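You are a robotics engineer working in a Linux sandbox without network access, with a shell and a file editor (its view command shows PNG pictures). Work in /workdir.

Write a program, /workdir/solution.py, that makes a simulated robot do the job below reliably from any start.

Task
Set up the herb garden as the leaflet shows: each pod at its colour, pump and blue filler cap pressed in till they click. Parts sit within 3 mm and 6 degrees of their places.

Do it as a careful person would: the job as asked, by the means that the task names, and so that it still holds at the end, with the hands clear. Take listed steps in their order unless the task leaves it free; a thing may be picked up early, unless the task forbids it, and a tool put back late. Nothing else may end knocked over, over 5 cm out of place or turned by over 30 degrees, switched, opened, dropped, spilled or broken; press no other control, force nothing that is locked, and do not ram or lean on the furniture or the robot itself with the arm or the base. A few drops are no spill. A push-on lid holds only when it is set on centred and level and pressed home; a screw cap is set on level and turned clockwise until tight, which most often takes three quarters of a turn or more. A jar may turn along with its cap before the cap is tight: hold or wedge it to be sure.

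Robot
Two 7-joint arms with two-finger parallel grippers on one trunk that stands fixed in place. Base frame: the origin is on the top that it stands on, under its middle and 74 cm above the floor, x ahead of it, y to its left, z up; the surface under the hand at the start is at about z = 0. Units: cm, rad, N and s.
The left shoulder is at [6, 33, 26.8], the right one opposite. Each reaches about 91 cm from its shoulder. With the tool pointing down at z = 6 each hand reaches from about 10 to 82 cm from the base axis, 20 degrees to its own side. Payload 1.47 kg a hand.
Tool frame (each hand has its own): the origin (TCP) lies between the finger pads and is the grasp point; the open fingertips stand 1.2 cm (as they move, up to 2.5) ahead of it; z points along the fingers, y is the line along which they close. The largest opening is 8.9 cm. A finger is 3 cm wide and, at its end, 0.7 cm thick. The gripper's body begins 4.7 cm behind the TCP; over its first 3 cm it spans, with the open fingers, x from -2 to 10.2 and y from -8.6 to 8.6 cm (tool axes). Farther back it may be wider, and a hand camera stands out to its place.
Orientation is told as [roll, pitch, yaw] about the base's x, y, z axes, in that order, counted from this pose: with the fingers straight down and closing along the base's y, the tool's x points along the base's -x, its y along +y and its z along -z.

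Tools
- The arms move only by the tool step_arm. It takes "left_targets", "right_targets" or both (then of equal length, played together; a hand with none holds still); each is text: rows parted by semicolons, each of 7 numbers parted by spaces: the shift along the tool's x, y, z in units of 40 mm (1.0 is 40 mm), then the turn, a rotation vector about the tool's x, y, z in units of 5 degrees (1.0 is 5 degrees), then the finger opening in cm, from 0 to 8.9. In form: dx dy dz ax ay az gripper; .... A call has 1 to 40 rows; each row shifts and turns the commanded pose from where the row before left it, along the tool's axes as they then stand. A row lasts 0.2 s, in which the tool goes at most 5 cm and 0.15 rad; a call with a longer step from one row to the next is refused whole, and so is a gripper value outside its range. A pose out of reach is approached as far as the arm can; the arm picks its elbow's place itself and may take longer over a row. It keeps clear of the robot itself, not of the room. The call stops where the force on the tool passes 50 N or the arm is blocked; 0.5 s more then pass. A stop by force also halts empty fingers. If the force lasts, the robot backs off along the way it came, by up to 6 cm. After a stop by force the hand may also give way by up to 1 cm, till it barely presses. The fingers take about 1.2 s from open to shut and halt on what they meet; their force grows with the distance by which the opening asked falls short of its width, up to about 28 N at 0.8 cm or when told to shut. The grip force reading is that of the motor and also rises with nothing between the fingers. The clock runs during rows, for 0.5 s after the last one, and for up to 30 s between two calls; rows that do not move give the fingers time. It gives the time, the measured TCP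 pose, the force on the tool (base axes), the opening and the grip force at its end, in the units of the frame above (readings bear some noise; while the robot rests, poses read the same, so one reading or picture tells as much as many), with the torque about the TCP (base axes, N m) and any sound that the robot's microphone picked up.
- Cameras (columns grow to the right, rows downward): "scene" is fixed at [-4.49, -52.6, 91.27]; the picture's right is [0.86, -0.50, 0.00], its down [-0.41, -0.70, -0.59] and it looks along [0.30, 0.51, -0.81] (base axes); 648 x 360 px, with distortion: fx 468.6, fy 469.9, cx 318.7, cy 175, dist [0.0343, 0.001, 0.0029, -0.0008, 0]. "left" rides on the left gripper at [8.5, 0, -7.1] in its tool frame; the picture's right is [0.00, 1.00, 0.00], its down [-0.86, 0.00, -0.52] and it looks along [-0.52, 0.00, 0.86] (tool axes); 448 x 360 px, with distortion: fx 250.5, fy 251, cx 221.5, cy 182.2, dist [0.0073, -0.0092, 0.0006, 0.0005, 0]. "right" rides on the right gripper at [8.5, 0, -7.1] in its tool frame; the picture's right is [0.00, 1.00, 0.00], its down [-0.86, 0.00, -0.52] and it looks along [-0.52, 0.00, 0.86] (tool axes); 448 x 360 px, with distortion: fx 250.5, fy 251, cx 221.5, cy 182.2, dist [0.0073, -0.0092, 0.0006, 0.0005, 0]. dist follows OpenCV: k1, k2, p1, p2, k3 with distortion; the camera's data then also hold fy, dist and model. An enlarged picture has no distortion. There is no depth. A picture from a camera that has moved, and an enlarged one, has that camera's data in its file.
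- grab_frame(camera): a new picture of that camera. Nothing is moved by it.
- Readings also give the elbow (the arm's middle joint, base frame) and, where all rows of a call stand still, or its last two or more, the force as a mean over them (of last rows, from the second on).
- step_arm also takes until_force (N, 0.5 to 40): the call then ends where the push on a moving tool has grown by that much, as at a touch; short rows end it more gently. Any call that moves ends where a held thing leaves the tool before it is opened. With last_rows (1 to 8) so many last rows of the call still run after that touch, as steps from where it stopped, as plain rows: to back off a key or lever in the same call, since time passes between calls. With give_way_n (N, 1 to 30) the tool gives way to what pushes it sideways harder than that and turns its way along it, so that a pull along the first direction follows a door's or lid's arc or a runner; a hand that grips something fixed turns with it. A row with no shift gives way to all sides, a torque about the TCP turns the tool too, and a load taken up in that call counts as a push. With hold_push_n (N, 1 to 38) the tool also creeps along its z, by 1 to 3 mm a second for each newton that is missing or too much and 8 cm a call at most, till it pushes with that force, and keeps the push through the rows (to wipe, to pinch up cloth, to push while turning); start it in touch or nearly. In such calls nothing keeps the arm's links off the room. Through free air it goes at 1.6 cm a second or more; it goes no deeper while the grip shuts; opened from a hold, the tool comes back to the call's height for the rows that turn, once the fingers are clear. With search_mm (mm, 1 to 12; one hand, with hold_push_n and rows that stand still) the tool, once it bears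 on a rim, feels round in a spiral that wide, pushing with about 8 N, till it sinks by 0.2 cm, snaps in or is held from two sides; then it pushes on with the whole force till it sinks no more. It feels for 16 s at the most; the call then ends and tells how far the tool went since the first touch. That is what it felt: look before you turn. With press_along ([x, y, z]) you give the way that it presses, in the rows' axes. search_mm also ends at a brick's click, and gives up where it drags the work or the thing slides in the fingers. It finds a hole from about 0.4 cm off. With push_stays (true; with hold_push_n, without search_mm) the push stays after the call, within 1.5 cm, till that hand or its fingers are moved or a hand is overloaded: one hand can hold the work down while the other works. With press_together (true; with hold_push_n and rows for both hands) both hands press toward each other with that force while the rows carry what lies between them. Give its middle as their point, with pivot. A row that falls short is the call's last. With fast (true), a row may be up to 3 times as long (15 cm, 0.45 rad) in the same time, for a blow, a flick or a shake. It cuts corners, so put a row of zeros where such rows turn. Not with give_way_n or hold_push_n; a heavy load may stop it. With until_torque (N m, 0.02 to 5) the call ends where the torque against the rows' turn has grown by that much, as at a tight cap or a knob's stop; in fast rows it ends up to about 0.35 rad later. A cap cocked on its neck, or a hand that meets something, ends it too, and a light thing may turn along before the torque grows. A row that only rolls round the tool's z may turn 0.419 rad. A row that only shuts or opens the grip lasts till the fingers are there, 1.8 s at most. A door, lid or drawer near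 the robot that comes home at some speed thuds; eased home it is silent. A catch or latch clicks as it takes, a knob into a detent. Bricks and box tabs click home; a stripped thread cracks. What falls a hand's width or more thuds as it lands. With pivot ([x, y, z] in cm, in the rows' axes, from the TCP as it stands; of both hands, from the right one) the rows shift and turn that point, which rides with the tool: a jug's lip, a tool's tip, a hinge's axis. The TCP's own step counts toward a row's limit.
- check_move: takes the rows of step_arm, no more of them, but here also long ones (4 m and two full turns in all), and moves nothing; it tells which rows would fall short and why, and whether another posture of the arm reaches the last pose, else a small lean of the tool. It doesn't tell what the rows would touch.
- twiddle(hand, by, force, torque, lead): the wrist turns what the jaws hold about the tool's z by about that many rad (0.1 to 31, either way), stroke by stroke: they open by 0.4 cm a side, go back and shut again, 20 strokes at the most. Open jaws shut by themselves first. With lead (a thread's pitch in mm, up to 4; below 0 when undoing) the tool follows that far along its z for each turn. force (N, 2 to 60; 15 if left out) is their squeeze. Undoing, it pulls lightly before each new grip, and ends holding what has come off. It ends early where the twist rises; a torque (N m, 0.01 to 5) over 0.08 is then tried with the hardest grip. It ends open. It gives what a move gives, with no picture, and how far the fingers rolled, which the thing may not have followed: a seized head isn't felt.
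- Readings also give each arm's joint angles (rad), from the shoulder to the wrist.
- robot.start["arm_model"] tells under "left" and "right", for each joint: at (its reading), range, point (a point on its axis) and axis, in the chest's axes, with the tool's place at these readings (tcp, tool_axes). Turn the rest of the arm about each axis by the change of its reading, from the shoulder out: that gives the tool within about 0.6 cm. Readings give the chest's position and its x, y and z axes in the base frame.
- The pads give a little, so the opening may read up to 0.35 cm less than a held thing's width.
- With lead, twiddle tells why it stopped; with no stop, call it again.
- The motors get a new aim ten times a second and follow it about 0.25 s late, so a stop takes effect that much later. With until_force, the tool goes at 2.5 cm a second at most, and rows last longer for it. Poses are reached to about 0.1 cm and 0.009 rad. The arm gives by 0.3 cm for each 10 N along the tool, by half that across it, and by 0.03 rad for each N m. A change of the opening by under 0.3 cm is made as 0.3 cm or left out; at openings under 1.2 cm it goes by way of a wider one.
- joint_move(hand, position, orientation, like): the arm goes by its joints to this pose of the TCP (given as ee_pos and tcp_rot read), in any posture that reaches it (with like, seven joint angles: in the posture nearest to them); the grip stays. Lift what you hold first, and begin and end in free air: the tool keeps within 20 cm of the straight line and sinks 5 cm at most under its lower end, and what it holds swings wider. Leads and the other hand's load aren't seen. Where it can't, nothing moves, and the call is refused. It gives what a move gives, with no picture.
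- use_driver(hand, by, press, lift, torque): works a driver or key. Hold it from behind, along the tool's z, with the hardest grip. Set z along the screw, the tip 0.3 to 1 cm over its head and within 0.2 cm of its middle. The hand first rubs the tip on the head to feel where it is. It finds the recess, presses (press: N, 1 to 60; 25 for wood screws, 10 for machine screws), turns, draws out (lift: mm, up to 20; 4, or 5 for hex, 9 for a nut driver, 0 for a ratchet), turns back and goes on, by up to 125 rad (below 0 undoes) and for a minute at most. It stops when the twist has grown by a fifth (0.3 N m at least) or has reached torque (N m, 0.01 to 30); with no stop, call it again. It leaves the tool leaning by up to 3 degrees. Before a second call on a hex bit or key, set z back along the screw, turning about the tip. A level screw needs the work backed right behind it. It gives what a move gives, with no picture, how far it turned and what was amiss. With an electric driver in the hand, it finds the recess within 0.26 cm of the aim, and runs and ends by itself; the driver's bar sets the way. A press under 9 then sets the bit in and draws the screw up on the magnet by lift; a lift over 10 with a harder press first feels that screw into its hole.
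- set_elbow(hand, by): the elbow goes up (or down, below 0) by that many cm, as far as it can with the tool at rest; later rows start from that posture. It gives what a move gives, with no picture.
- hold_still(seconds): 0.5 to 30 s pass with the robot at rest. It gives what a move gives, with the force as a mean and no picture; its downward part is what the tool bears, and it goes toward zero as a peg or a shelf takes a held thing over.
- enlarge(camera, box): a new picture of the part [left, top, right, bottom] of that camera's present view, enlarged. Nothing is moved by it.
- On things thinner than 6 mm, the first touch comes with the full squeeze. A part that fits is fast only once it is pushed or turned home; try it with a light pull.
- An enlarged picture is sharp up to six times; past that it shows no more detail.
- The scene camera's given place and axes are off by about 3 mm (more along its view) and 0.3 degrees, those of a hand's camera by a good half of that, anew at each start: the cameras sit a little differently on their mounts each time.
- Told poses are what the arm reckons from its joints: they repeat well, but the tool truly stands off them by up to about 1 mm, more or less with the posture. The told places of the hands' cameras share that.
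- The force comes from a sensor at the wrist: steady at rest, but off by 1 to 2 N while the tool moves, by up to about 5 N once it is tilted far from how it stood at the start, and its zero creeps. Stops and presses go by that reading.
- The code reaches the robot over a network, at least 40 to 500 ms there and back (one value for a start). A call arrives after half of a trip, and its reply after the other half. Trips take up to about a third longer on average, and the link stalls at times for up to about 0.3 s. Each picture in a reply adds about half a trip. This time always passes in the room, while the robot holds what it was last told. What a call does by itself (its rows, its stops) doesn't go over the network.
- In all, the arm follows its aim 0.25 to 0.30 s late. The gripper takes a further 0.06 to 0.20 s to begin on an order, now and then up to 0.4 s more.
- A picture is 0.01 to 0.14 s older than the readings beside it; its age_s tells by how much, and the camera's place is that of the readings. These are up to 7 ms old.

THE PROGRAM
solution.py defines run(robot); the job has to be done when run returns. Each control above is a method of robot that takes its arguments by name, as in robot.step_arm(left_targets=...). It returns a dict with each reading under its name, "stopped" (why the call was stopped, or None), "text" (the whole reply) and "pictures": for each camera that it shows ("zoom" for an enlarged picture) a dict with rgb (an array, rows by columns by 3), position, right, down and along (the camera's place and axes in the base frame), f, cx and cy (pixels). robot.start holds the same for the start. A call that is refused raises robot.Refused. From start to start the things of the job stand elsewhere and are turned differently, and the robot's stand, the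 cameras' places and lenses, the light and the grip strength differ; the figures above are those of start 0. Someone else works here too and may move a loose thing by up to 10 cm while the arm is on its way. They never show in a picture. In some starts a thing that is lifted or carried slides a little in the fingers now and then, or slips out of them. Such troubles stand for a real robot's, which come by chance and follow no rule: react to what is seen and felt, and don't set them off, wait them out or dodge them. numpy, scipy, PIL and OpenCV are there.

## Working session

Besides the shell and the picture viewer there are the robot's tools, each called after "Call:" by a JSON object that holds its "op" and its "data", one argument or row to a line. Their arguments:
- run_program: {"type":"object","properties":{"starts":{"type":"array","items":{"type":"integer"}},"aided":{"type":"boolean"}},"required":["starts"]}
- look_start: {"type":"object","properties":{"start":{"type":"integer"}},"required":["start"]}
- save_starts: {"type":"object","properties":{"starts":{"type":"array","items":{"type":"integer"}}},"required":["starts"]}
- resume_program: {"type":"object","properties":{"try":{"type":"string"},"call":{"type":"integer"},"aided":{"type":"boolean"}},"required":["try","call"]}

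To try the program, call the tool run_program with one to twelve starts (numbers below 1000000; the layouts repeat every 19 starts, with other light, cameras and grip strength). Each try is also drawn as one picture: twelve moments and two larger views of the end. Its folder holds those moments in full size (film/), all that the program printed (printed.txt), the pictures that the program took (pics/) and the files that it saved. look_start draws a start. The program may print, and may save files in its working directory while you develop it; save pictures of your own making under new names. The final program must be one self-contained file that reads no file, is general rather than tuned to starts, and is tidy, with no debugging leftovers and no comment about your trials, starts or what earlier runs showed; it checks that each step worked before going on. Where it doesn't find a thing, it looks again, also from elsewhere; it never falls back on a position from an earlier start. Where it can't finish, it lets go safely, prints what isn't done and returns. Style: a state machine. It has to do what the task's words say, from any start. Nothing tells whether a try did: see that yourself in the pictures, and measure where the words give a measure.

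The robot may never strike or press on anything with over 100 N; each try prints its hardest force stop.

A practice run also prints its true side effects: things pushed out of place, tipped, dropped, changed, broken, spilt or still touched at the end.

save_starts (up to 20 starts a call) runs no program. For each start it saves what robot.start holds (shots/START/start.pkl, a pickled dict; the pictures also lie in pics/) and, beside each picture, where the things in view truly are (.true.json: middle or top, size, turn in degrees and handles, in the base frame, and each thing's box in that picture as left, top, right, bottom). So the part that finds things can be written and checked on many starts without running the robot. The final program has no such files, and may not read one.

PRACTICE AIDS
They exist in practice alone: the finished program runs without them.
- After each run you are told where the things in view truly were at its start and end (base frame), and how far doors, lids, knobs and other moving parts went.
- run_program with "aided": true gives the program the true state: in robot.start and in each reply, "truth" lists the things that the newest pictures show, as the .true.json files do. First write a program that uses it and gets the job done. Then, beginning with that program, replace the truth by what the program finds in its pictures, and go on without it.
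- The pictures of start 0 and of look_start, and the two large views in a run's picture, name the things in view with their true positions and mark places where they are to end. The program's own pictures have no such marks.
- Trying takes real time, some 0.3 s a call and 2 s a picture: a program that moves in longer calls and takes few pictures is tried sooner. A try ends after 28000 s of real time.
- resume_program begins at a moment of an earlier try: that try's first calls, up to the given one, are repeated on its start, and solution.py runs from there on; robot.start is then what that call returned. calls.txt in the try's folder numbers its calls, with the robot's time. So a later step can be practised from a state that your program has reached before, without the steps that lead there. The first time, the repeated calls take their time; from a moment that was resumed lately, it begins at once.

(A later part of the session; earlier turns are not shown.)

View /tmp/a.png

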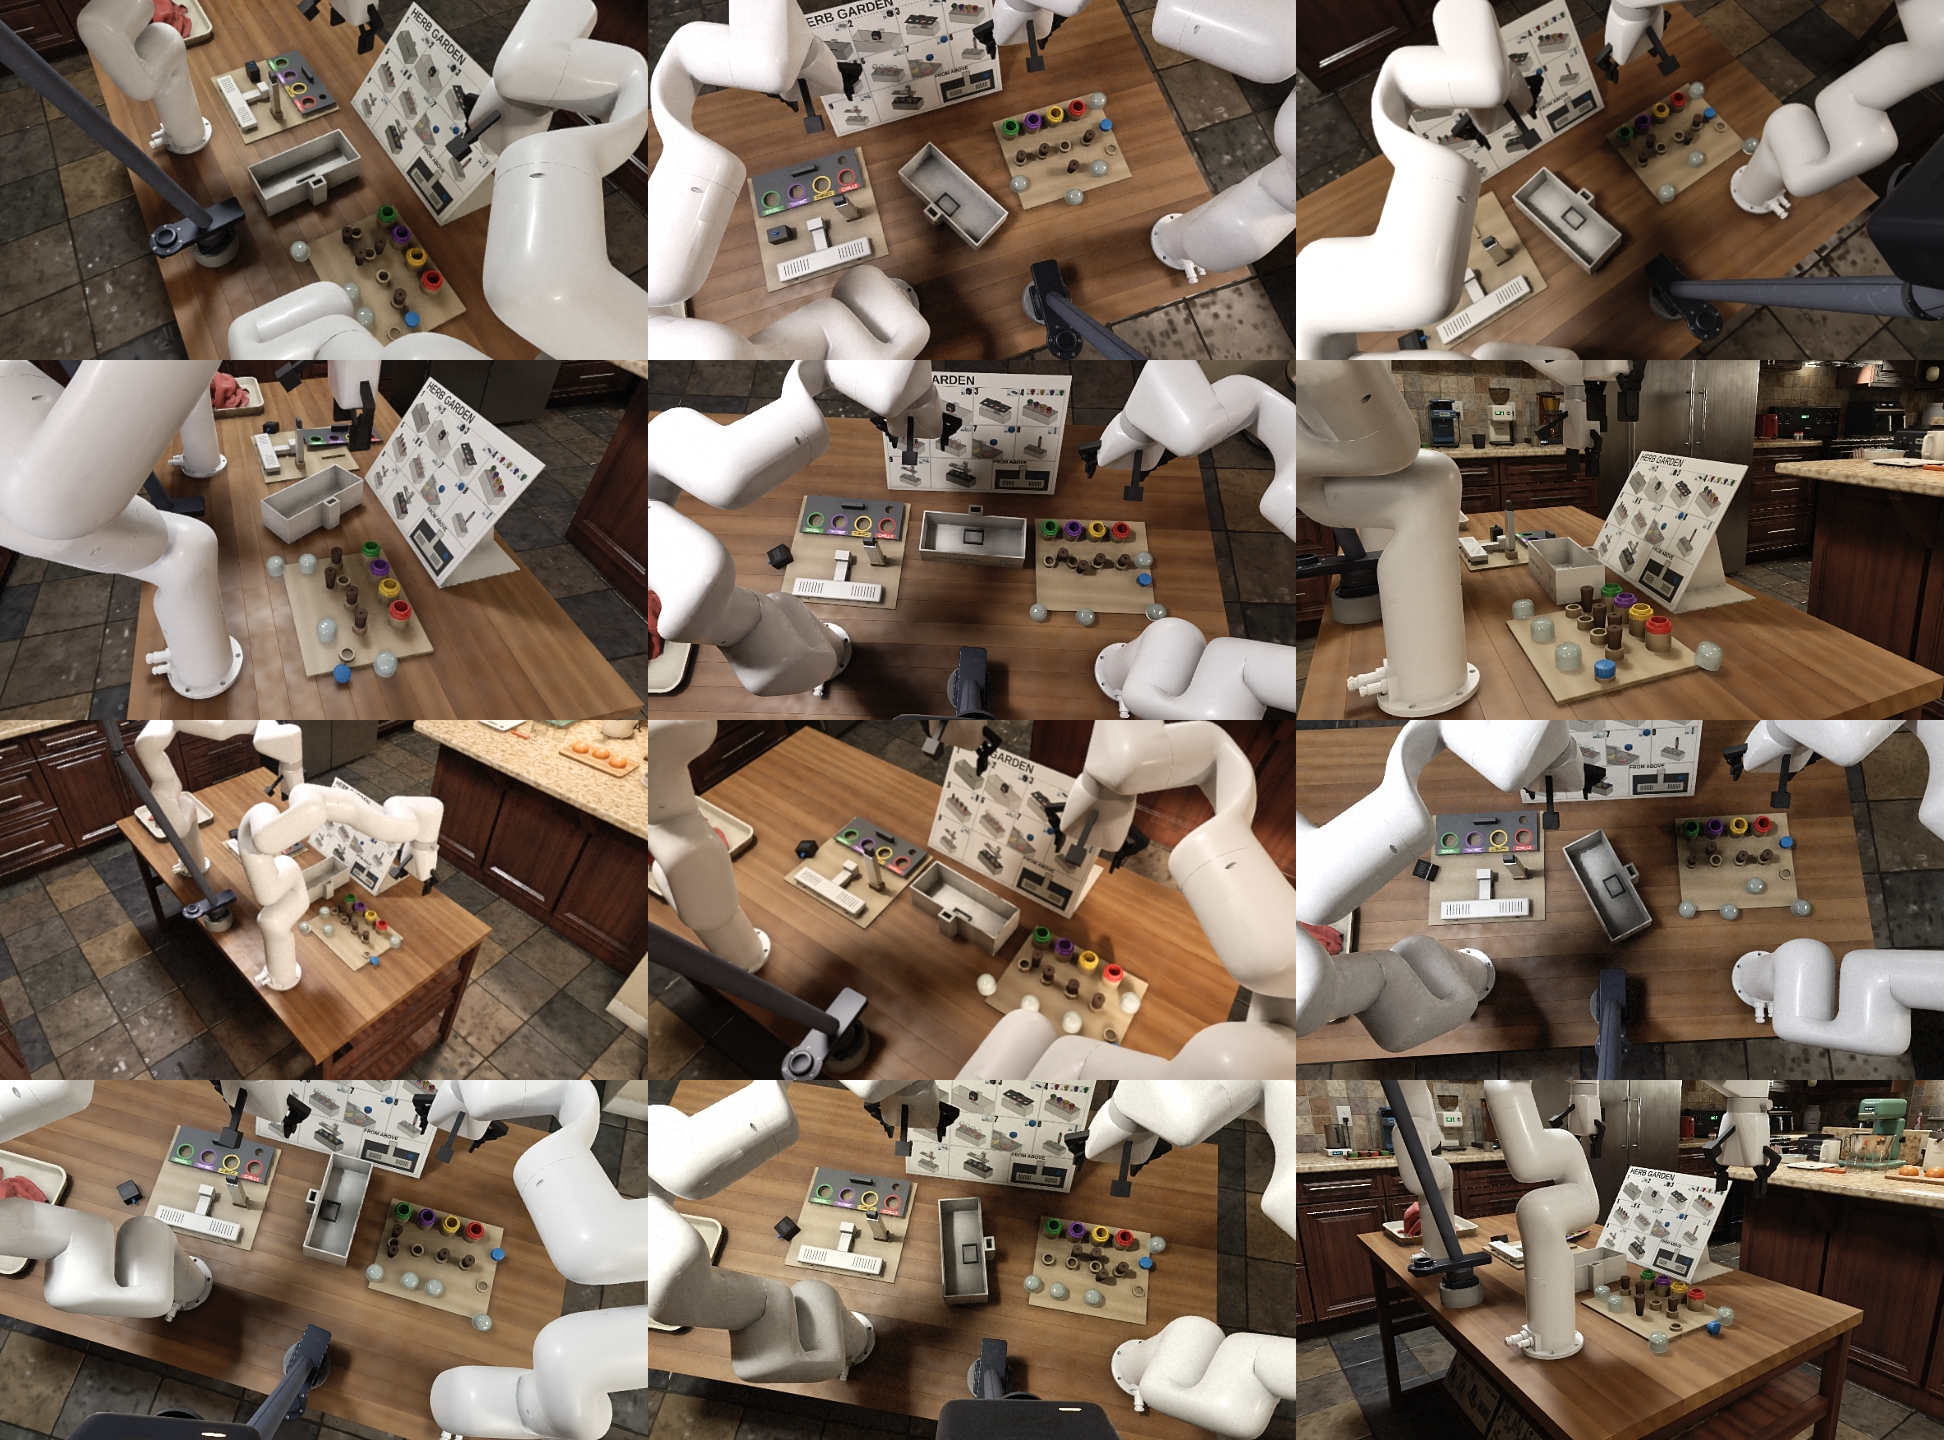

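View /tmp/b.png

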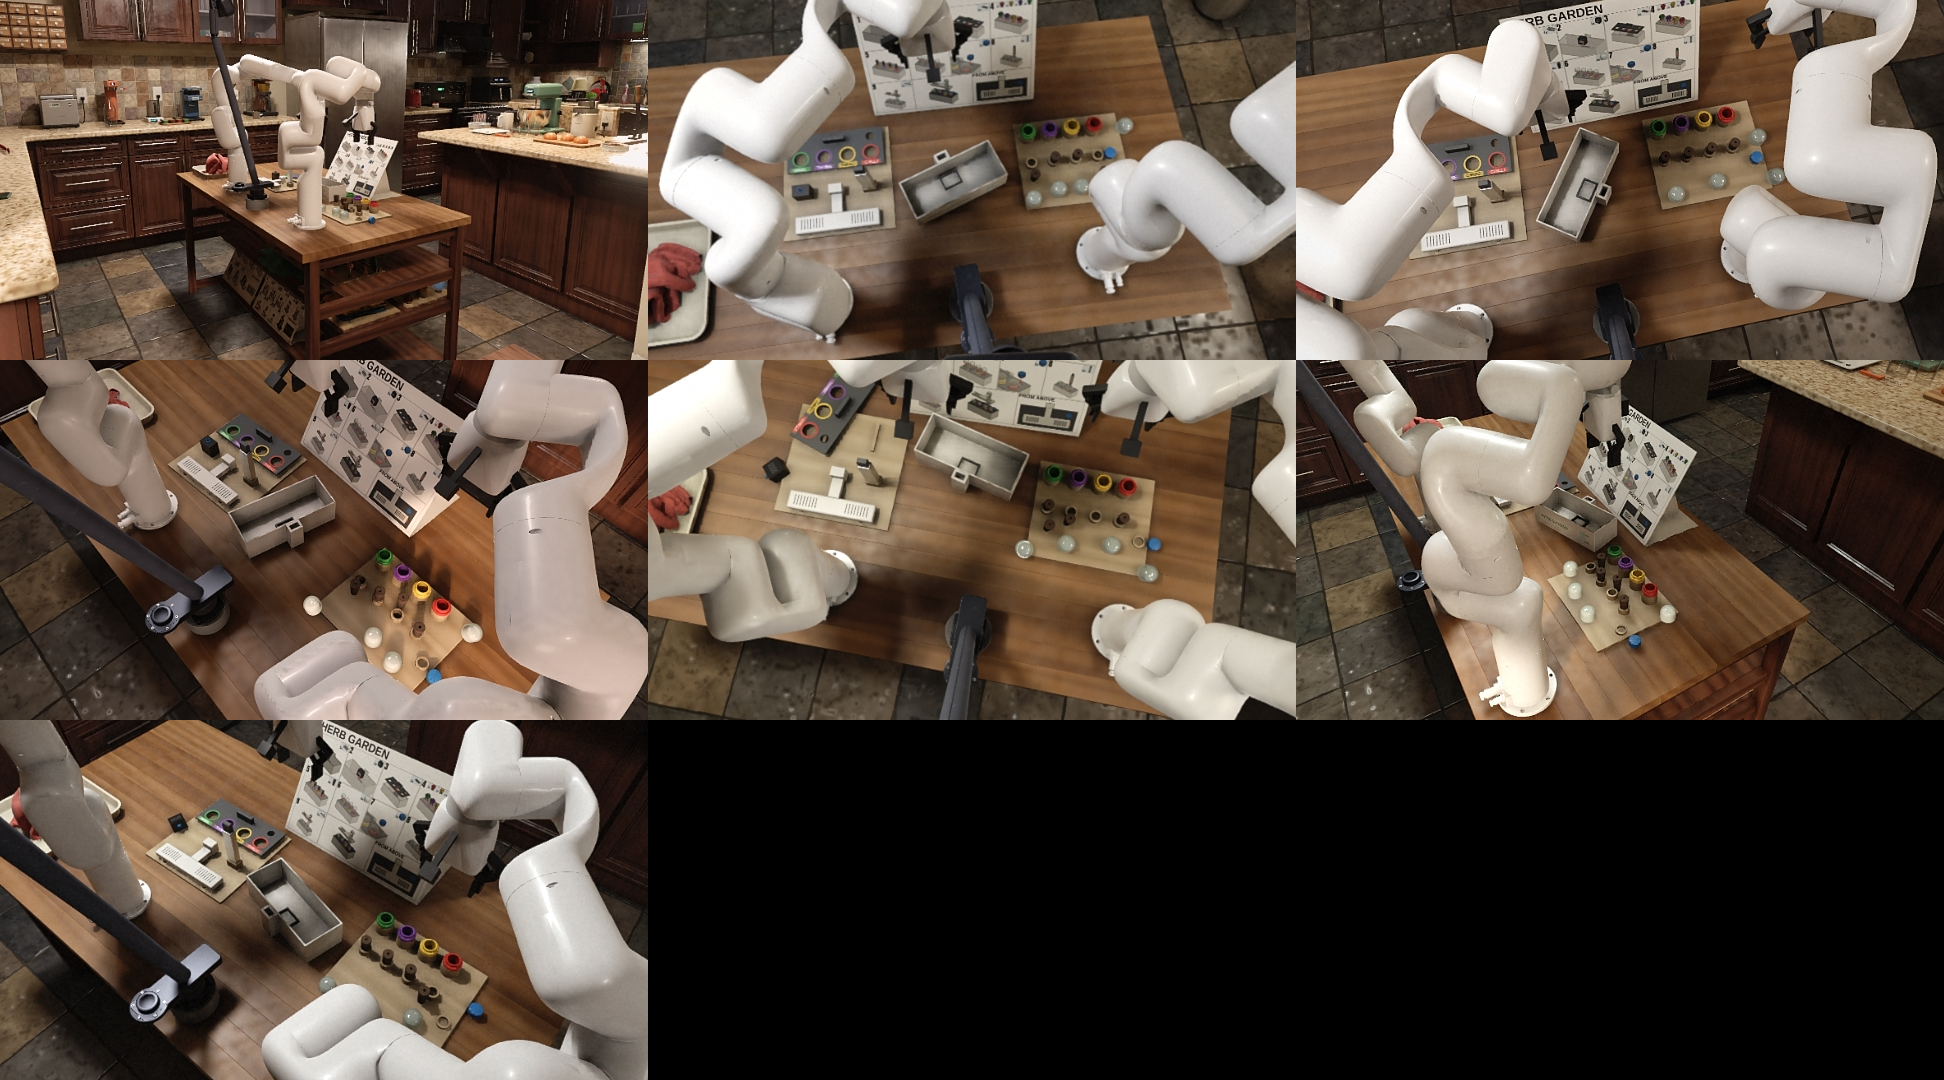

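```bash
cd /workdir; python3 -c "
import pickle,json,glob
from collections import defaultdict
D=defaultdict(list)
for st in range(19):
    seen={}
    for c in ['scene','left','right']:
        for t in json.load(open(f'shots/{st}/pics/000_{c}.true.json'))['things']:
            seen[(t['name'],tuple(t['centre']))]=t
    for k,t in sorted(seen.items()): D[t['name']].append((st,t))
for n,l in D.items():
    print('==',n,l[0][1]['size'])
    if 'cone' in n or 'dome' in n:
        for st in range(19):
            print(st,' '.join(f\"{t['centre']}t{t['tilt']}\" for s,t in l if s==st))
    elif 'pod' in n and 'green' not in n and 'red' not in n:
        print(set((t['centre'][2],t['tilt']) for s,t in l))
    else:
        for st,t in l: print(st,t['centre'],t['yaw'],t['tilt'],t['foot_top_z'])
for st in range(19):
    s=pickle.load(open(f'shots/{st}/start.pkl','rb'))
    print(st,s['left_ee_pos'],s['left_tcp_rot'],s['right_ee_pos'],s['right_tcp_rot'],s['chest position'],s['pictures']['left']['f'],s['pictures']['right']['f'],s['pictures']['left']['rgb'].shape,s['arm_model']['left']['point'][0])
"

```

```text
== garden deck [24.0, 10.0, 3.5]
0 [39.5, 34.4, 2.8] -93.0 0 [1.0, 4.5]
1 [37.6, 46.4, 2.8] -85.0 0 [1.0, 4.5]
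2 [46.9, 34.6, 2.7] -20.0 4 [-0.1, 5.4]
3 [47.9, 39.6, 2.6] 3.0 4 [0.0, 5.2]
4 [38.0, 31.3, 2.8] -91.0 0 [1.0, 4.5]
5 [44.3, 26.1, 2.8] -93.0 0 [1.0, 4.5]
6 [43.5, 27.8, 2.8] -88.0 0 [1.0, 4.5]
7 [46.7, 24.2, 2.8] -95.0 0 [1.0, 4.5]
8 [39.6, 30.5, 2.8] -87.0 0 [1.0, 4.5]
9 [37.9, 38.9, 2.8] -82.0 0 [1.0, 4.5]
10 [42.4, 36.1, 2.8] -95.0 0 [1.0, 4.5]
11 [48.9, 33.4, 2.5] 30.0 4 [-0.1, 5.2]
12 [40.0, 29.6, 2.8] -92.0 0 [1.0, 4.5]
13 [42.3, 27.4, 2.8] -93.0 0 [1.0, 4.5]
14 [45.0, 26.7, 2.8] -96.0 0 [1.0, 4.5]
15 [39.3, 32.2, 2.8] -84.0 0 [1.0, 4.5]
16 [46.6, 40.9, 2.6] 160.0 4 [-0.1, 5.2]
17 [42.4, 40.7, 2.8] -89.0 0 [1.0, 4.5]
18 [40.7, 29.5, 2.8] -86.0 0 [1.0, 4.5]
== garden pump [4.0, 2.8, 5.2]
0 [29.5, 43.0, 3.4] -93.0 0 [0.8, 6.0]
12 [29.7, 37.9, 3.4] -92.0 0 [0.8, 6.0]
18 [30.3, 42.5, 2.2] -21.0 74 [-0.1, 4.5]
== green basil pod [4.0, 4.0, 4.3]
0 [34.6, -13.9, 3.1] -93.0 0 [0.9, 5.2]
1 [39.7, -2.1, 3.1] -85.0 0 [0.9, 5.2]
2 [35.9, -16.7, 3.1] -93.0 0 [0.9, 5.2]
3 [40.8, -14.7, 3.1] -88.0 0 [0.9, 5.2]
4 [37.5, -16.3, 3.1] -88.0 0 [0.9, 5.2]
5 [39.4, -22.2, 3.1] -93.0 0 [0.9, 5.2]
6 [43.4, -21.3, 3.1] -87.0 0 [0.9, 5.2]
7 [40.2, -24.4, 3.1] -95.0 0 [0.9, 5.2]
8 [40.3, -17.7, 3.1] -87.0 0 [0.9, 5.2]
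9 [40.3, -6.8, 3.1] -84.0 0 [0.9, 5.2]
10 [36.6, -12.1, 3.1] -95.0 0 [0.9, 5.2]
11 [40.9, -21.9, 3.1] -89.0 0 [0.9, 5.2]
12 [36.5, -18.8, 3.1] -92.0 0 [0.9, 5.2]
13 [38.2, -21.0, 3.1] -93.0 0 [0.9, 5.2]
14 [39.8, -21.0, 3.1] -93.0 0 [0.9, 5.2]
15 [37.8, -17.4, 3.1] -89.0 0 [0.9, 5.2]
16 [38.2, -12.7, 3.1] -90.0 0 [0.9, 5.2]
17 [41.6, -7.9, 3.1] -89.0 0 [0.9, 5.2]
18 [39.5, -19.3, 3.1] -88.0 0 [0.9, 5.2]
== grow lamp hood [20.0, 11.0, 2.9]
0 [24.4, 35.3, 3.0] -93.0 0 [1.5, 4.4]
1 [22.6, 45.1, 3.0] -85.0 0 [1.5, 4.4]
2 [26.6, 32.0, 3.0] -97.0 0 [1.5, 4.4]
3 [27.4, 33.8, 3.0] -86.0 0 [1.5, 4.4]
4 [22.9, 31.6, 3.0] -91.0 0 [1.5, 4.4]
5 [29.2, 27.0, 3.0] -93.0 0 [1.5, 4.4]
6 [28.4, 27.3, 3.0] -88.0 0 [1.5, 4.4]
7 [31.7, 25.5, 3.0] -95.0 0 [1.5, 4.4]
8 [24.5, 29.7, 3.0] -87.0 0 [1.5, 4.4]
9 [22.9, 36.7, 3.0] -82.0 0 [1.5, 4.4]
10 [27.4, 37.3, 3.0] -95.0 0 [1.5, 4.4]
11 [27.4, 25.6, 3.0] -91.0 0 [1.5, 4.4]
12 [24.9, 30.1, 3.0] -92.0 0 [1.5, 4.4]
13 [27.2, 28.1, 3.0] -93.0 0 [1.5, 4.4]
14 [30.0, 28.1, 3.0] -96.0 0 [1.5, 4.4]
15 [24.3, 30.6, 3.0] -84.0 0 [1.5, 4.4]
16 [25.3, 35.9, 3.0] -90.0 0 [1.5, 4.4]
17 [27.3, 40.3, 3.0] -89.0 0 [1.5, 4.4]
18 [25.6, 28.5, 3.0] -86.0 0 [1.5, 4.4]
== herb garden tank [24.0, 12.4, 7.2]
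0 [25.1, 4.2, 3.6] 179.0 0 [0.0, 7.2]
1 [25.8, 15.7, 3.6] 34.0 0 [0.0, 7.2]
2 [27.5, 6.2, 3.6] -172.0 0 [0.0, 7.2]
3 [32.9, 4.0, 3.6] -150.0 0 [0.0, 7.2]
4 [34.6, 1.6, 3.6] -91.0 0 [0.0, 7.2]
5 [39.2, -3.3, 3.6] -97.0 0 [0.0, 7.2]
6 [39.7, -7.3, 3.6] -176.0 0 [0.0, 7.2]
7 [37.8, -5.2, 3.6] 82.0 0 [0.0, 7.2]
8 [26.7, 0.6, 3.6] -151.0 0 [0.0, 7.2]
9 [35.0, 8.4, 3.6] 7.0 0 [0.0, 7.2]
10 [28.8, 7.7, 3.6] -171.0 0 [0.0, 7.2]
11 [30.0, -8.5, 3.6] -176.0 0 [0.0, 7.2]
12 [36.3, 1.4, 3.6] -88.0 0 [0.0, 7.2]
13 [29.4, -0.2, 3.6] -72.0 0 [0.0, 7.2]
14 [30.6, -0.4, 3.6] 142.0 0 [0.0, 7.2]
15 [27.8, 6.2, 3.6] 168.0 0 [0.0, 7.2]
16 [37.7, 6.8, 3.6] 76.0 0 [0.0, 7.2]
17 [40.1, 11.8, 3.6] -69.0 0 [0.0, 7.2]
18 [27.7, -0.8, 3.6] 77.0 0 [0.0, 7.2]
== lamp post [2.8, 1.8, 14.4]
0 [28.6, 27.0, 8.0] -93.0 0 [0.8, 15.2]
1 [27.8, 37.6, 8.0] -85.0 0 [0.8, 15.2]
2 [30.3, 23.5, 8.0] -97.0 0 [0.8, 15.2]
3 [32.5, 26.1, 8.0] -86.0 0 [0.8, 15.2]
4 [27.4, 23.5, 8.0] -91.0 0 [0.8, 15.2]
5 [33.3, 18.8, 8.0] -93.0 0 [0.8, 15.2]
6 [33.3, 19.4, 8.0] -88.0 0 [0.8, 15.2]
7 [35.6, 17.2, 8.0] -95.0 0 [0.8, 15.2]
8 [29.6, 21.9, 8.0] -87.0 0 [0.8, 15.2]
9 [28.6, 29.4, 8.0] -82.0 0 [0.8, 15.2]
10 [31.3, 29.0, 8.0] -95.0 0 [0.8, 15.2]
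11 [31.9, 17.6, 8.0] -91.0 0 [0.8, 15.2]
12 [29.3, 21.9, 8.0] -92.0 0 [0.8, 15.2]
13 [31.5, 19.9, 8.0] -93.0 0 [0.8, 15.2]
14 [33.8, 19.7, 8.0] -96.0 0 [0.8, 15.2]
15 [29.8, 23.1, 8.0] -84.0 0 [0.8, 15.2]
16 [29.9, 27.8, 8.0] -90.0 0 [0.8, 15.2]
17 [32.1, 32.4, 8.0] -89.0 0 [0.8, 15.2]
18 [30.7, 20.8, 8.0] -86.0 0 [0.8, 15.2]
== purple thyme pod [4.0, 4.0, 4.3]
{(3.1, 0)}
== red chilli pod [4.0, 4.0, 4.3]
0 [33.7, -30.7, 3.1] -93.0 0 [0.9, 5.2]
1 [41.1, -18.8, 3.1] -85.0 0 [0.9, 5.2]
2 [35.0, -33.4, 3.1] -93.0 0 [0.9, 5.2]
3 [41.2, -31.5, 3.1] -88.0 0 [0.9, 5.2]
4 [38.0, -33.1, 3.1] -88.0 0 [0.9, 5.2]
5 [38.4, -38.9, 3.1] -93.0 0 [0.9, 5.2]
6 [44.3, -38.0, 3.1] -87.0 0 [0.9, 5.2]
7 [38.8, -41.2, 3.1] -95.0 0 [0.9, 5.2]
8 [41.3, -34.5, 3.1] -87.0 0 [0.9, 5.2]
9 [42.2, -23.5, 3.1] -84.0 0 [0.9, 5.2]
10 [35.2, -28.8, 3.1] -95.0 0 [0.9, 5.2]
11 [41.2, -38.7, 3.1] -89.0 0 [0.9, 5.2]
12 [36.0, -35.6, 3.1] -92.0 0 [0.9, 5.2]
13 [37.4, -37.7, 3.1] -93.0 0 [0.9, 5.2]
14 [38.9, -37.7, 3.1] -93.0 0 [0.9, 5.2]
15 [38.1, -34.2, 3.1] -89.0 0 [0.9, 5.2]
16 [38.2, -29.5, 3.1] -90.0 0 [0.9, 5.2]
17 [42.0, -24.7, 3.1] -89.0 0 [0.9, 5.2]
18 [40.0, -36.1, 3.1] -88.0 0 [0.9, 5.2]
== seeded peat cone [2.4, 2.4, 4.6]
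0 [24.3, -19.2, 3.1]t0 [24.6, -13.7, 3.1]t0 [26.2, -30.2, 3.1]t0 [29.2, -19.2, 3.1]t0
1 [27.3, -13.8, 3.1]t0 [32.2, -2.7, 3.1]t0 [32.7, -8.3, 3.1]t0 [33.6, -19.5, 3.1]t0
2 [25.5, -28.2, 3.1]t0 [27.5, -33.0, 3.1]t0 [28.4, -16.2, 3.1]t0 [30.7, -20.5, 3.1]t0
3 [30.7, -20.4, 3.1]t0 [33.3, -14.9, 3.1]t0 [33.6, -26.1, 3.1]t0 [33.7, -31.7, 3.1]t0
4 [28.4, -23.8, 3.1]t0 [30.3, -27.8, 3.1]t0 [30.5, -33.3, 3.1]t0 [31.1, -19.2, 3.1]t0
5 [30.9, -38.5, 3.1]t0 [32.9, -29.9, 3.1]t0 [33.2, -34.3, 3.1]t0 [34.8, -21.3, 3.1]t0
6 [36.5, -32.8, 3.1]t0 [36.8, -38.4, 3.1]t0 [38.5, -22.4, 3.1]t0 [38.6, -27.1, 3.1]t0
7 [31.3, -40.6, 3.1]t0 [31.8, -35.0, 3.1]t0 [32.3, -29.4, 3.1]t0 [34.5, -25.8, 3.1]t0
8 [32.8, -18.2, 3.1]t0 [33.5, -29.3, 3.1]t0 [33.8, -34.9, 3.1]t0 [35.6, -22.3, 3.1]t0
9 [30.4, -8.0, 3.1]t0 [34.1, -18.8, 3.1]t0 [34.8, -24.3, 3.1]t0 [35.3, -7.2, 3.1]t0
10 [25.6, -23.7, 3.1]t0 [27.8, -28.2, 3.1]t0 [30.7, -22.0, 3.1]t0 [30.9, -17.8, 3.1]t0
11 [28.3, -33.7, 3.1]t0 [33.4, -22.0, 3.1]t0 [33.5, -27.6, 3.1]t0 [33.7, -38.8, 3.1]t0
12 [25.8, -30.0, 3.1]t0 [28.5, -35.4, 3.1]t0 [28.9, -24.2, 3.1]t0 [29.0, -18.6, 3.1]t0
13 [24.7, -37.0, 3.1]t0 [26.8, -20.5, 3.1]t0 [30.2, -31.8, 3.1]t0 [30.4, -26.2, 3.1]t0
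14 [31.4, -37.3, 3.1]t0 [31.7, -31.7, 3.1]t0 [32.0, -26.1, 3.1]t0 [32.4, -20.5, 3.1]t0
15 [27.7, -18.3, 3.1]t0 [30.4, -23.1, 3.1]t0 [30.6, -34.3, 3.1]t0 [33.1, -27.5, 3.1]t0
16 [26.1, -13.4, 3.1]t0 [28.3, -17.8, 3.1]t0 [30.7, -29.5, 3.1]t0 [30.7, -12.7, 3.1]t0
17 [34.2, -13.7, 3.1]t0 [34.5, -24.9, 3.1]t0 [36.6, -17.9, 3.1]t0 [37.0, -8.8, 3.1]t0
18 [30.0, -35.5, 3.1]t0 [32.0, -19.6, 3.1]t0 [32.2, -25.2, 3.1]t0 [32.4, -30.8, 3.1]t0
== sprouting dome [4.0, 4.0, 3.0]
0 [14.6, -10.9, 2.0]t16 [18.7, -29.8, 2.3]t0 [19.0, -24.2, 2.3]t0
1 [20.7, -12.6, 2.1]t21 [26.1, -20.1, 2.3]t0 [26.5, -1.0, 2.3]t0 [42.8, -25.1, 2.3]t0
2 [14.7, -39.9, 1.9]t14 [18.6, -15.2, 2.3]t0 [20.5, -26.5, 2.3]t0 [34.9, -40.2, 2.3]t0
3 [20.5, -13.0, 1.9]t14 [27.2, -14.1, 2.3]t0 [27.6, -31.5, 2.3]t0 [35.9, -40.2, 2.0]t16
4 [17.3, -24.7, 1.9]t16 [17.6, -14.1, 1.9]t14 [19.6, -40.7, 2.0]t17 [31.8, -38.6, 2.3]t0
5 [24.0, -37.2, 2.3]t0 [24.1, -26.9, 2.3]t0 [24.3, -16.7, 1.9]t15 [42.3, -46.3, 1.9]t15
6 [22.9, -21.3, 1.9]t15 [28.7, -27.6, 2.3]t0 [32.8, -19.9, 2.3]t0 [44.3, -45.1, 2.3]t0
7 [24.8, -28.8, 2.3]t0 [24.8, -18.6, 1.9]t15 [25.7, -37.6, 2.3]t0 [35.4, -46.4, 2.3]t0
8 [21.0, -26.4, 2.1]t20 [21.4, -16.8, 2.1]t20 [22.2, -42.9, 1.9]t14 [27.2, -32.5, 2.3]t0
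9 [23.6, -31.9, 2.0]t17 [24.8, -6.1, 2.3]t0 [26.1, -14.0, 2.3]t0 [26.7, -19.6, 2.3]t0
10 [20.7, -22.1, 2.3]t0 [21.5, -14.0, 2.3]t0 [22.7, -8.1, 2.3]t0 [35.4, -37.2, 2.0]t17
11 [21.8, -47.2, 1.9]t13 [26.0, -27.7, 2.3]t0 [27.3, -20.8, 2.3]t0 [41.8, -47.0, 2.0]t18
12 [18.9, -22.2, 2.3]t0 [21.0, -35.2, 2.3]t0 [21.2, -29.6, 2.3]t0
13 [21.5, -19.3, 2.3]t0 [22.7, -31.5, 2.3]t0 [22.9, -25.9, 2.3]t0 [36.7, -46.4, 1.9]t15
14 [21.9, -45.3, 2.0]t16 [23.6, -21.0, 2.3]t0 [24.2, -31.3, 2.3]t0 [32.3, -44.1, 2.3]t0
15 [18.2, -14.5, 1.9]t14 [22.2, -35.1, 2.3]t0 [23.0, -28.8, 2.3]t0 [39.6, -42.2, 2.1]t22
16 [20.0, -37.2, 2.0]t16 [20.3, -8.9, 2.0]t17 [23.2, -18.2, 2.3]t0 [24.8, -28.2, 2.3]t0
17 [26.0, -22.2, 2.3]t0 [26.7, -13.9, 2.3]t0 [29.1, -6.0, 2.3]t0 [42.7, -31.7, 2.3]t0
18 [19.5, -19.3, 2.0]t19 [25.0, -36.6, 2.3]t0
== yellow chives pod [4.0, 4.0, 4.3]
{(3.1, 0)}
== blue filler cap [2.8, 2.8, 2.0]
18 [35.2, -44.9, 1.0] -3.0 0 [0.0, 2.0]
0 [38.17, 8.88, 34.99] [0.0, 0.0, 0.0] [42.74, -25.95, 31.58] [0.0, 0.0, 0.0] [0.01, 0.0, 26.81] 250.5 250.5 (360, 448, 3) [6.0, 33.0, 0.0]
1 [41.96, 34.49, 31.25] [-0.002, 0.001, -0.002] [46.2, -2.64, 28.65] [0.0, 0.0, -0.002] [0.0, 0.01, 26.81] 250.5 250.5 (360, 448, 3) [6.0, 33.0, 0.0]
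2 [38.08, 9.15, 33.51] [0.0, 0.0, 0.0] [35.24, -17.0, 32.65] [0.0, 0.0, 0.0] [0.01, 0.02, 26.81] 250.5 250.5 (360, 448, 3) [6.0, 33.0, 0.0]
3 [37.6, 10.76, 34.31] [-0.002, 0.0, -0.002] [33.27, -20.67, 35.81] [0.002, 0.0, 0.0] [0.01, 0.01, 26.78] 250.5 250.5 (360, 448, 3) [6.0, 33.0, 0.0]
4 [44.26, 13.5, 27.55] [0.0, -0.001, 0.0] [39.03, -24.86, 29.29] [0.0, 0.0, 0.002] [0.0, -0.01, 26.8] 250.5 250.5 (360, 448, 3) [6.0, 33.0, 0.0]
5 [46.14, 3.62, 23.61] [0.0, 0.0, 0.0] [34.59, -30.77, 35.8] [0.0, 0.0, 0.0] [0.01, 0.01, 26.79] 250.5 250.5 (360, 448, 3) [6.0, 33.0, 0.0]
6 [38.4, 7.62, 31.62] [-0.002, 0.0, 0.002] [46.18, -47.42, 30.2] [0.0, 0.0, 0.0] [-0.0, 0.02, 26.8] 250.5 250.5 (360, 448, 3) [6.0, 33.0, 0.0]
7 [49.0, 1.04, 35.72] [0.0, 0.0, 0.0] [40.02, -29.0, 33.29] [0.0, 0.0, -0.002] [-0.01, 0.0, 26.79] 250.5 250.5 (360, 448, 3) [6.0, 33.0, 0.0]
8 [37.91, 9.89, 30.17] [-0.003, 0.003, 0.004] [42.14, -27.22, 29.22] [0.002, 0.0, 0.002] [0.01, 0.0, 26.79] 250.5 250.5 (360, 448, 3) [6.0, 33.0, 0.0]
9 [32.84, 21.4, 36.77] [0.0, 0.0, 0.0] [48.11, -8.98, 27.43] [0.0, 0.0, -0.002] [0.0, 0.02, 26.81] 250.5 250.5 (360, 448, 3) [6.0, 33.0, 0.0]
10 [42.17, 19.0, 31.15] [0.0, 0.0, 0.0] [35.61, -16.31, 35.67] [0.0, 0.0, 0.0] [-0.02, 0.0, 26.78] 250.5 250.5 (360, 448, 3) [6.0, 33.0, 0.0]
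11 [38.95, 3.47, 33.43] [0.0, 0.002, -0.002] [43.54, -46.74, 29.8] [0.0, 0.0, 0.0] [0.0, 0.01, 26.79] 250.5 250.5 (360, 448, 3) [6.0, 33.0, 0.0]
12 [37.81, 10.32, 29.24] [0.002, -0.002, 0.0] [40.42, -22.49, 28.71] [0.0, 0.002, -0.001] [0.01, 0.01, 26.8] 250.5 250.5 (360, 448, 3) [6.0, 33.0, 0.0]
13 [46.29, 0.52, 31.97] [0.0, 0.0, 0.002] [26.08, -67.67, 32.43] [0.0, 0.0, 0.0] [0.01, -0.01, 26.8] 250.5 250.5 (360, 448, 3) [6.0, 33.0, 0.0]
14 [38.98, 3.8, 27.93] [0.0, 0.0, 0.0] [41.62, -42.35, 34.21] [0.0, 0.0, -0.002] [-0.02, -0.01, 26.8] 250.5 250.5 (360, 448, 3) [6.0, 33.0, 0.0]
15 [38.46, 7.25, 34.59] [0.0, 0.0, 0.0] [41.79, -28.51, 35.41] [0.002, 0.0, 0.0] [0.02, -0.01, 26.8] 250.5 250.5 (360, 448, 3) [6.0, 33.0, 0.0]
16 [36.35, 14.69, 34.61] [0.0, -0.002, 0.0] [41.78, -19.89, 29.5] [0.0, 0.002, -0.002] [-0.02, -0.01, 26.81] 250.5 250.5 (360, 448, 3) [6.0, 33.0, 0.0]
17 [39.33, 24.38, 29.07] [0.0, 0.0, 0.0] [38.31, -8.13, 35.7] [0.0, 0.0, 0.002] [-0.0, 0.02, 26.81] 250.5 250.5 (360, 448, 3) [6.0, 33.0, 0.0]
18 [45.09, 10.52, 28.4] [0.0, 0.0, 0.0] [39.09, -30.3, 28.38] [0.0, 0.0, 0.0] [-0.01, -0.01, 26.81] 250.5 250.5 (360, 448, 3) [6.0, 33.0, 0.0]
```

```bash
mkdir -p /workdir/dev; cd /workdir; cat > dev/base.py <<'EOF'
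import numpy as np, cv2, pickle, time
from scipy.spatial.transform import Rotation as Rot
R0 = np.diag([-1.0, 1.0, -1.0])
def rpy2R(r): return Rot.from_euler('xyz', r).as_matrix() @ R0
def R2rpy(R): return Rot.from_matrix(R @ R0.T).as_euler('xyz')
class Bot:
    def __init__(s, robot):
        s.r = robot; s.last = robot.start
        s.cmd = {h: s.pose(h) for h in ('left', 'right')}
        s.gap = {h: 8.9 for h in ('left', 'right')}
    def pose(s, h):
        return np.array(s.last[h + '_ee_pos'], float), rpy2R(s.last[h + '_tcp_rot'])
    def rows(s, h, p, R, gap, step=4.5, turn=0.14):
        p0, Ra = s.pose(h)
        rv = Rot.from_matrix(Ra.T @ R).as_rotvec()
        n = max(1, int(np.ceil(max(np.linalg.norm(p - p0) / step, np.linalg.norm(rv) / turn))))
        out = []; Rc = Ra
        for i in range(n):
            d = Rc.T @ (p - p0) / n
            out.append(list(d / 4) + list(np.degrees(rv / n) / 5) + [gap])
            Rc = Rc @ Rot.from_rotvec(rv / n).as_matrix()
        return out
    def move(s, h, p, R, gap=None, step=4.5, **kw):
        if gap is not None: s.gap[h] = gap
        rows = s.rows(h, np.array(p, float), R, s.gap[h], step)
        for i in range(0, len(rows), 40):
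            t = '; '.join(' '.join('%.5f' % v for v in r) for r in rows[i:i + 40])
            s.last = s.r.step_arm(**{h + '_targets': t}, **kw)
        return s.last
EOF
cat > dev/e1.py <<'EOF'
def run(robot):
    b = Bot(robot)
    print(robot.start.get('truth'))
    r = b.move('right', [30, -35, 32], rpy2R([0, 0, 0]))
    print(r['text']); print(r.keys(), r['pictures'].keys())
    r = b.move('left', [36, 3, 27], rpy2R([0, -0.5, 0]))
    print(r['text']); print(r.keys(), r['pictures'].keys())
    r = robot.grab_frame(camera='left')
    print(r['text']); print(r.keys(), r['pictures'].keys())
    for box in ([60, 0, 224, 130], [200, 0, 364, 130], [60, 100, 224, 230], [200, 100, 364, 230]):
        r = robot.enlarge(camera='left', box=box)
        print(r['text']); print(r.keys(), {k: (v if k != 'rgb' else v.shape) for k, v in r['pictures']['zoom'].items()})
    r = robot.enlarge(camera='scene', box=[230, 0, 430, 140])
    print({k: (v if k != 'rgb' else v.shape) for k, v in r['pictures']['zoom'].items()})
EOF
cat dev/base.py dev/e1.py > solution.py
```

```text
(no output)
```

Call:
{"op": "run_program", "data": {
  "starts": [4],
  "aided": true
}}

```text
start 4: the program ran to its end; ended at 8 s after 8 calls; force stops 0; side effects: none; picture: runs/002_start4/film.png
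truly, at the start (base frame, cm): herb garden tank middle [34.6, 1.6, 3.6], turned -91.0 degrees; garden deck middle [38.0, 31.3, 2.8], turned -91.0 degrees; green basil pod middle [37.5, -16.3, 3.1], turned -88.0 degrees; seeded peat cone middle [31.1, -19.2, 3.1], turned 30.0 degrees; sprouting dome middle [17.6, -14.1, 1.9], turned 176.0 degrees; purple thyme pod middle [37.6, -21.9, 3.1], turned -88.0 degrees; seeded peat cone middle [28.4, -23.8, 3.1], turned -170.0 degrees; sprouting dome middle [17.3, -24.7, 1.9], turned 75.0 degrees; yellow chives pod middle [37.8, -27.5, 3.1], turned -88.0 degrees; seeded peat cone middle [30.3, -27.8, 3.1], turned -88.0 degrees; sprouting dome middle [31.8, -38.6, 2.3], turned 176.0 degrees; red chilli pod middle [38.0, -33.1, 3.1], turned -88.0 degrees; seeded peat cone middle [30.5, -33.3, 3.1], turned -88.0 degrees; sprouting dome middle [19.6, -40.7, 2.0], turned 29.0 degrees; lamp post middle [27.4, 23.5, 8.0], turned -91.0 degrees; grow lamp hood middle [22.9, 31.6, 3.0], turned -91.0 degrees
truly, at the end (base frame, cm): herb garden tank middle [34.6, 1.6, 3.6], turned -91.0 degrees; garden deck middle [38.0, 31.3, 2.8], turned -91.0 degrees; green basil pod middle [37.5, -16.3, 3.1], turned -88.0 degrees; seeded peat cone middle [31.1, -19.2, 3.1], turned 30.0 degrees; sprouting dome middle [17.6, -14.1, 1.9], turned 176.0 degrees; purple thyme pod middle [37.6, -21.9, 3.1], turned -88.0 degrees; seeded peat cone middle [28.4, -23.8, 3.1], turned -170.0 degrees; sprouting dome middle [17.3, -24.7, 1.9], turned 75.0 degrees; yellow chives pod middle [37.8, -27.5, 3.1], turned -88.0 degrees; seeded peat cone middle [30.3, -27.8, 3.1], turned -88.0 degrees; sprouting dome middle [31.8, -38.6, 2.3], turned 176.0 degrees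; red chilli pod middle [38.0, -33.1, 3.1], turned -88.0 degrees; seeded peat cone middle [30.5, -33.3, 3.1], turned -88.0 degrees; sprouting dome middle [19.6, -40.7, 2.0], turned 29.0 degrees; lamp post middle [27.4, 23.5, 8.0], turned -91.0 degrees; grow lamp hood middle [22.9, 31.6, 3.0], turned -91.0 degrees
8]
chest axes: [[1.0, 0.0, 0.0], [0.0, 1.0, 0.0], [0.0, 0.0, 1.0]]
dict_keys(['stopped', 'text', 'clock', 'left_ee_pos', 'left_tcp_rot', 'left_force', 'left_ft_torque', 'left_finger_gap', 'left_gripper_force', 'left_joint angles', 'left_elbow', 'right_ee_pos', 'right_tcp_rot', 'right_force', 'right_ft_torque', 'right_finger_gap', 'right_gripper_force', 'right_joint angles', 'right_elbow', "left joints allow a turn about the tool's z of", 'chest position', 'chest axes', 'truth', 'pictures']) dict_keys([])
taken
dict_keys(['stopped', 'text', 'taken', 'truth', 'pictures']) dict_keys(['left'])
2.72 times; it has an f, cx and cy of its own
dict_keys(['stopped', 'text', '2.72 times; it has an f, cx and cy of its own', 'truth', 'pictures']) {'position': array([25.06,  2.97, 29.08]), 'right': array([ 1.5e-03,  1.0e+00, -1.0e-04]), 'down': array([ 5.030e-01, -6.000e-04,  8.643e-01]), 'along': array([ 0.8643, -0.0013, -0.503 ]), 'f': 681.9, 'cx': 441.2, 'cy': 498.4, 'age_s': 0.045, 'rgb': (358, 448, 3)}
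2.73 times; it has an f, cx and cy of its own
dict_keys(['stopped', 'text', '2.73 times; it has an f, cx and cy of its own', 'truth', 'pictures']) {'position': array([25.06,  2.97, 29.08]), 'right': array([ 1.5e-03,  1.0e+00, -1.0e-04]), 'down': array([ 5.030e-01, -7.000e-04,  8.643e-01]), 'along': array([ 0.8643, -0.0013, -0.503 ]), 'f': 684.0, 'cx': 58.8, 'cy': 498.9, 'age_s': 0.028, 'rgb': (358, 448, 3)}
2.73 times; it has an f, cx and cy of its own
dict_keys(['stopped', 'text', '2.73 times; it has an f, cx and cy of its own', 'truth', 'pictures']) {'position': array([25.06,  2.97, 29.08]), 'right': array([ 1.5e-03,  1.0e+00, -1.0e-04]), 'down': array([ 5.030e-01, -6.000e-04,  8.643e-01]), 'along': array([ 0.8643, -0.0012, -0.503 ]), 'f': 684.3, 'cx': 441.1, 'cy': 226.1, 'age_s': 0.044, 'rgb': (358, 448, 3)}
2.74 times; it has an f, cx and cy of its own
dict_keys(['stopped', 'text', '2.74 times; it has an f, cx and cy of its own', 'truth', 'pictures']) {'position': array([25.06,  2.97, 29.08]), 'right': array([ 1.5e-03,  1.0e+00, -1.0e-04]), 'down': array([ 5.030e-01, -6.000e-04,  8.643e-01]), 'along': array([ 0.8643, -0.0013, -0.503 ]), 'f': 685.4, 'cx': 58.9, 'cy': 226.2, 'age_s': 0.017, 'rgb': (358, 448, 3)}
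{'position': array([ -9.69,   0.58, 109.88]), 'right': array([ 0.0651, -0.9979,  0.    ]), 'down': array([-0.9216, -0.0601, -0.3835]), 'along': array([ 0.3827,  0.025 , -0.9236]), 'f': 1250.0, 'cx': 294.8, 'cy': 449.2, 'age_s': 0.025, 'rgb': (359, 648, 3)}
```

```bash
cd /workdir; ls -R runs/002_start4; head -c 3500 runs/002_start4/printed.txt; echo; cat runs/002_start4/calls.txt; grep -a -n "joints allow" runs/002_start4/printed.txt | head -3
```

```text
runs/002_start4:
calls.txt
film
film.png
pics
printed.txt
solution.py

runs/002_start4/film:
00_0s.png
01_0s.png
02_0s.png
03_5s.png
04_5s.png
05_5s.png
06_5s.png
07_5s.png
08_5s.png
09_8s.png
10_8s.png
11_8s.png

runs/002_start4/pics:
000_left.json
000_left.png
000_right.json
000_right.png
000_scene.json
000_scene.png
003_left.json
003_left.png
004_zoom.json
004_zoom.png
005_zoom.json
005_zoom.png
007_zoom.json
007_zoom.png
008_zoom.json
008_zoom.png
009_zoom.json
009_zoom.png
[{'name': 'herb garden tank', 'centre': [34.6, 1.6, 3.6], 'size': [24.0, 12.4, 7.2], 'yaw': -91.0, 'tilt': 0, 'foot_top_z': [0.0, 7.2]}, {'name': 'garden deck', 'centre': [38.0, 31.3, 2.8], 'size': [24.0, 10.0, 3.5], 'yaw': -91.0, 'tilt': 0, 'foot_top_z': [1.0, 4.5]}, {'name': 'green basil pod', 'centre': [37.5, -16.3, 3.1], 'size': [4.0, 4.0, 4.3], 'yaw': -88.0, 'tilt': 0, 'foot_top_z': [0.9, 5.2]}, {'name': 'seeded peat cone', 'centre': [31.1, -19.2, 3.1], 'size': [2.4, 2.4, 4.6], 'yaw': 30.0, 'tilt': 0, 'foot_top_z': [0.8, 5.4]}, {'name': 'sprouting dome', 'centre': [17.6, -14.1, 1.9], 'size': [4.0, 4.0, 3.0], 'yaw': 176.0, 'tilt': 14, 'foot_top_z': [-0.2, 4.0]}, {'name': 'purple thyme pod', 'centre': [37.6, -21.9, 3.1], 'size': [4.0, 4.0, 4.3], 'yaw': -88.0, 'tilt': 0, 'foot_top_z': [0.9, 5.2]}, {'name': 'seeded peat cone', 'centre': [28.4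, -23.8, 3.1], 'size': [2.4, 2.4, 4.6], 'yaw': -170.0, 'tilt': 0, 'foot_top_z': [0.8, 5.4]}, {'name': 'sprouting dome', 'centre': [17.3, -24.7, 1.9], 'size': [4.0, 4.0, 3.0], 'yaw': 75.0, 'tilt': 16, 'foot_top_z': [-0.1, 4.0]}, {'name': 'yellow chives pod', 'centre': [37.8, -27.5, 3.1], 'size': [4.0, 4.0, 4.3], 'yaw': -88.0, 'tilt': 0, 'foot_top_z': [0.9, 5.2]}, {'name': 'seeded peat cone', 'centre': [30.3, -27.8, 3.1], 'size': [2.4, 2.4, 4.6], 'yaw': -88.0, 'tilt': 0, 'foot_top_z': [0.8, 5.4]}, {'name': 'sprouting dome', 'centre': [31.8, -38.6, 2.3], 'size': [4.0, 4.0, 3.0], 'yaw': 176.0, 'tilt': 0, 'foot_top_z': [0.8, 3.8]}, {'name': 'red chilli pod', 'centre': [38.0, -33.1, 3.1], 'size': [4.0, 4.0, 4.3], 'yaw': -88.0, 'tilt': 0, 'foot_top_z': [0.9, 5.2]}, {'name': 'seeded peat cone', 'centre': [30.5, -33.3, 3.1], 'size': [2.4, 2.4, 4.6], 'yaw': -88.0, 'tilt': 0, 'foot_top_z': [0.8, 5.4]}, {'name': 'sprouting dome', 'centre': [19.6, -40.7, 2.0], 'size': [4.0, 4.0, 3.0], 'yaw': 29.0, 'tilt': 17, 'foot_top_z': [-0.2, 4.1]}, {'name': 'lamp post', 'centre': [27.4, 23.5, 8.0], 'size': [2.8, 1.8, 14.4], 'yaw': -91.0, 'tilt': 0, 'foot_top_z': [0.8, 15.2]}, {'name': 'grow lamp hood', 'centre': [22.9, 31.6, 3.0], 'size': [20.0, 11.0, 2.9], 'yaw': -91.0, 'tilt': 0, 'foot_top_z': [1.5, 4.4]}]
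clock: 1.6
left_ee_pos: [44.26, 13.47, 27.54]
left_tcp_rot: [0.0, 0.0, 0.0]
left_force: [0.1, -0.1, 0.0]
left_ft_torque: [0.0, 0.01, 0.0]
left_finger_gap: 8.88
left_gripper_force: 0.1
left_joint angles: [0.819, -0.171, -0.321, 2.079, -0.058, 1.225, -2.623]
left_elbow: [7.21, 34.22, 56.5]
right_ee_pos: [29.98, -35.0, 31.94]
right_tcp_rot: [0.002, -0.003, 0.002]
right_force: [-0.5, -0.1, -0.1]
right_ft_torque: [0.0, -0.07, -0.01]
right_finger_gap: 8.88
right_gripper_force: 0.2
right_joint angles: [0.869, -1.056, -0.527, 2.414, -0.457, 1.698, -2.616]
right_elbow: [-6.99, -52.5, 45.2]
right joints allow a turn about the tool's z of: [6.283, -1.571]
chest position: [0.0, -0.01, 26.8]
chest axes: [[1.0, -0.0001, 0.0], [0.0001, 1.0, 0.0], [0.0, 0.0, 1.0]]
dict_keys(['stopped', 'text', 'clock', 'left_ee_pos', 'left_tcp_rot', 'left_force', 'left_ft_torque', 'left_finger_gap', 'left_gripper_force', 'left_joint angles', 'left_elbow', 'right_ee_pos', 'right_tcp_rot', 'right_force', 'right_ft_torque', 'right_finger_gap', 'right_gripper_force', 'right_joint angles', 'right_elbow', "right joints allow a turn about the tool's z of", 'chest position', 'chest axes', 'truth', 'pictures']) dict_keys([])
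clock: 3.4
left_ee_pos: [36.01, 3.0, 27.04]
left_tcp_rot: [0.002, -0.506, 0.0]
left_force: [0.1, 0.0, -0.3]
left_ft_torque: [-0.01, -0.01
1 1.6 s step_arm
2 3.4 s step_arm
3 3.9 s grab_frame
4 4.5 s enlarge
5 5.2 s enlarge
6 5.9 s enlarge
7 6.6 s enlarge
8 7.2 s enlarge
19:right joints allow a turn about the tool's z of: [6.283, -1.571]
22:dict_keys(['stopped', 'text', 'clock', 'left_ee_pos', 'left_tcp_rot', 'left_force', 'left_ft_torque', 'left_finger_gap', 'left_gripper_force', 'left_joint angles', 'left_elbow', 'right_ee_pos', 'right_tcp_rot', 'right_force', 'right_ft_torque', 'right_finger_gap', 'right_gripper_force', 'right_joint angles', 'right_elbow', "right joints allow a turn about the tool's z of", 'chest position', 'chest axes', 'truth', 'pictures']) dict_keys([])
40:left joints allow a turn about the tool's z of: [1.222, -5.934]
```

```bash
cd /workdir; cat > dev/mont.py <<'EOF'
import sys
from PIL import Image
# mont.py out cols scale files...
out, cols, sc = sys.argv[1], int(sys.argv[2]), float(sys.argv[3])
ims = [Image.open(f).convert('RGB') for f in sys.argv[4:]]
w = int(max(i.width for i in ims) * sc); h = int(max(i.height for i in ims) * sc)
W = Image.new('RGB', (w * cols, h * ((len(ims) + cols - 1) // cols)))
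for k, i in enumerate(ims):
    W.paste(i.resize((int(i.width * sc), int(i.height * sc)), Image.LANCZOS), (w * (k % cols), h * (k // cols)))
W.save(out)
EOF
python3 dev/mont.py /tmp/a.png 3 1.2 runs/002_start4/pics/00[3-9]*.png
```

```text
(no output)
```

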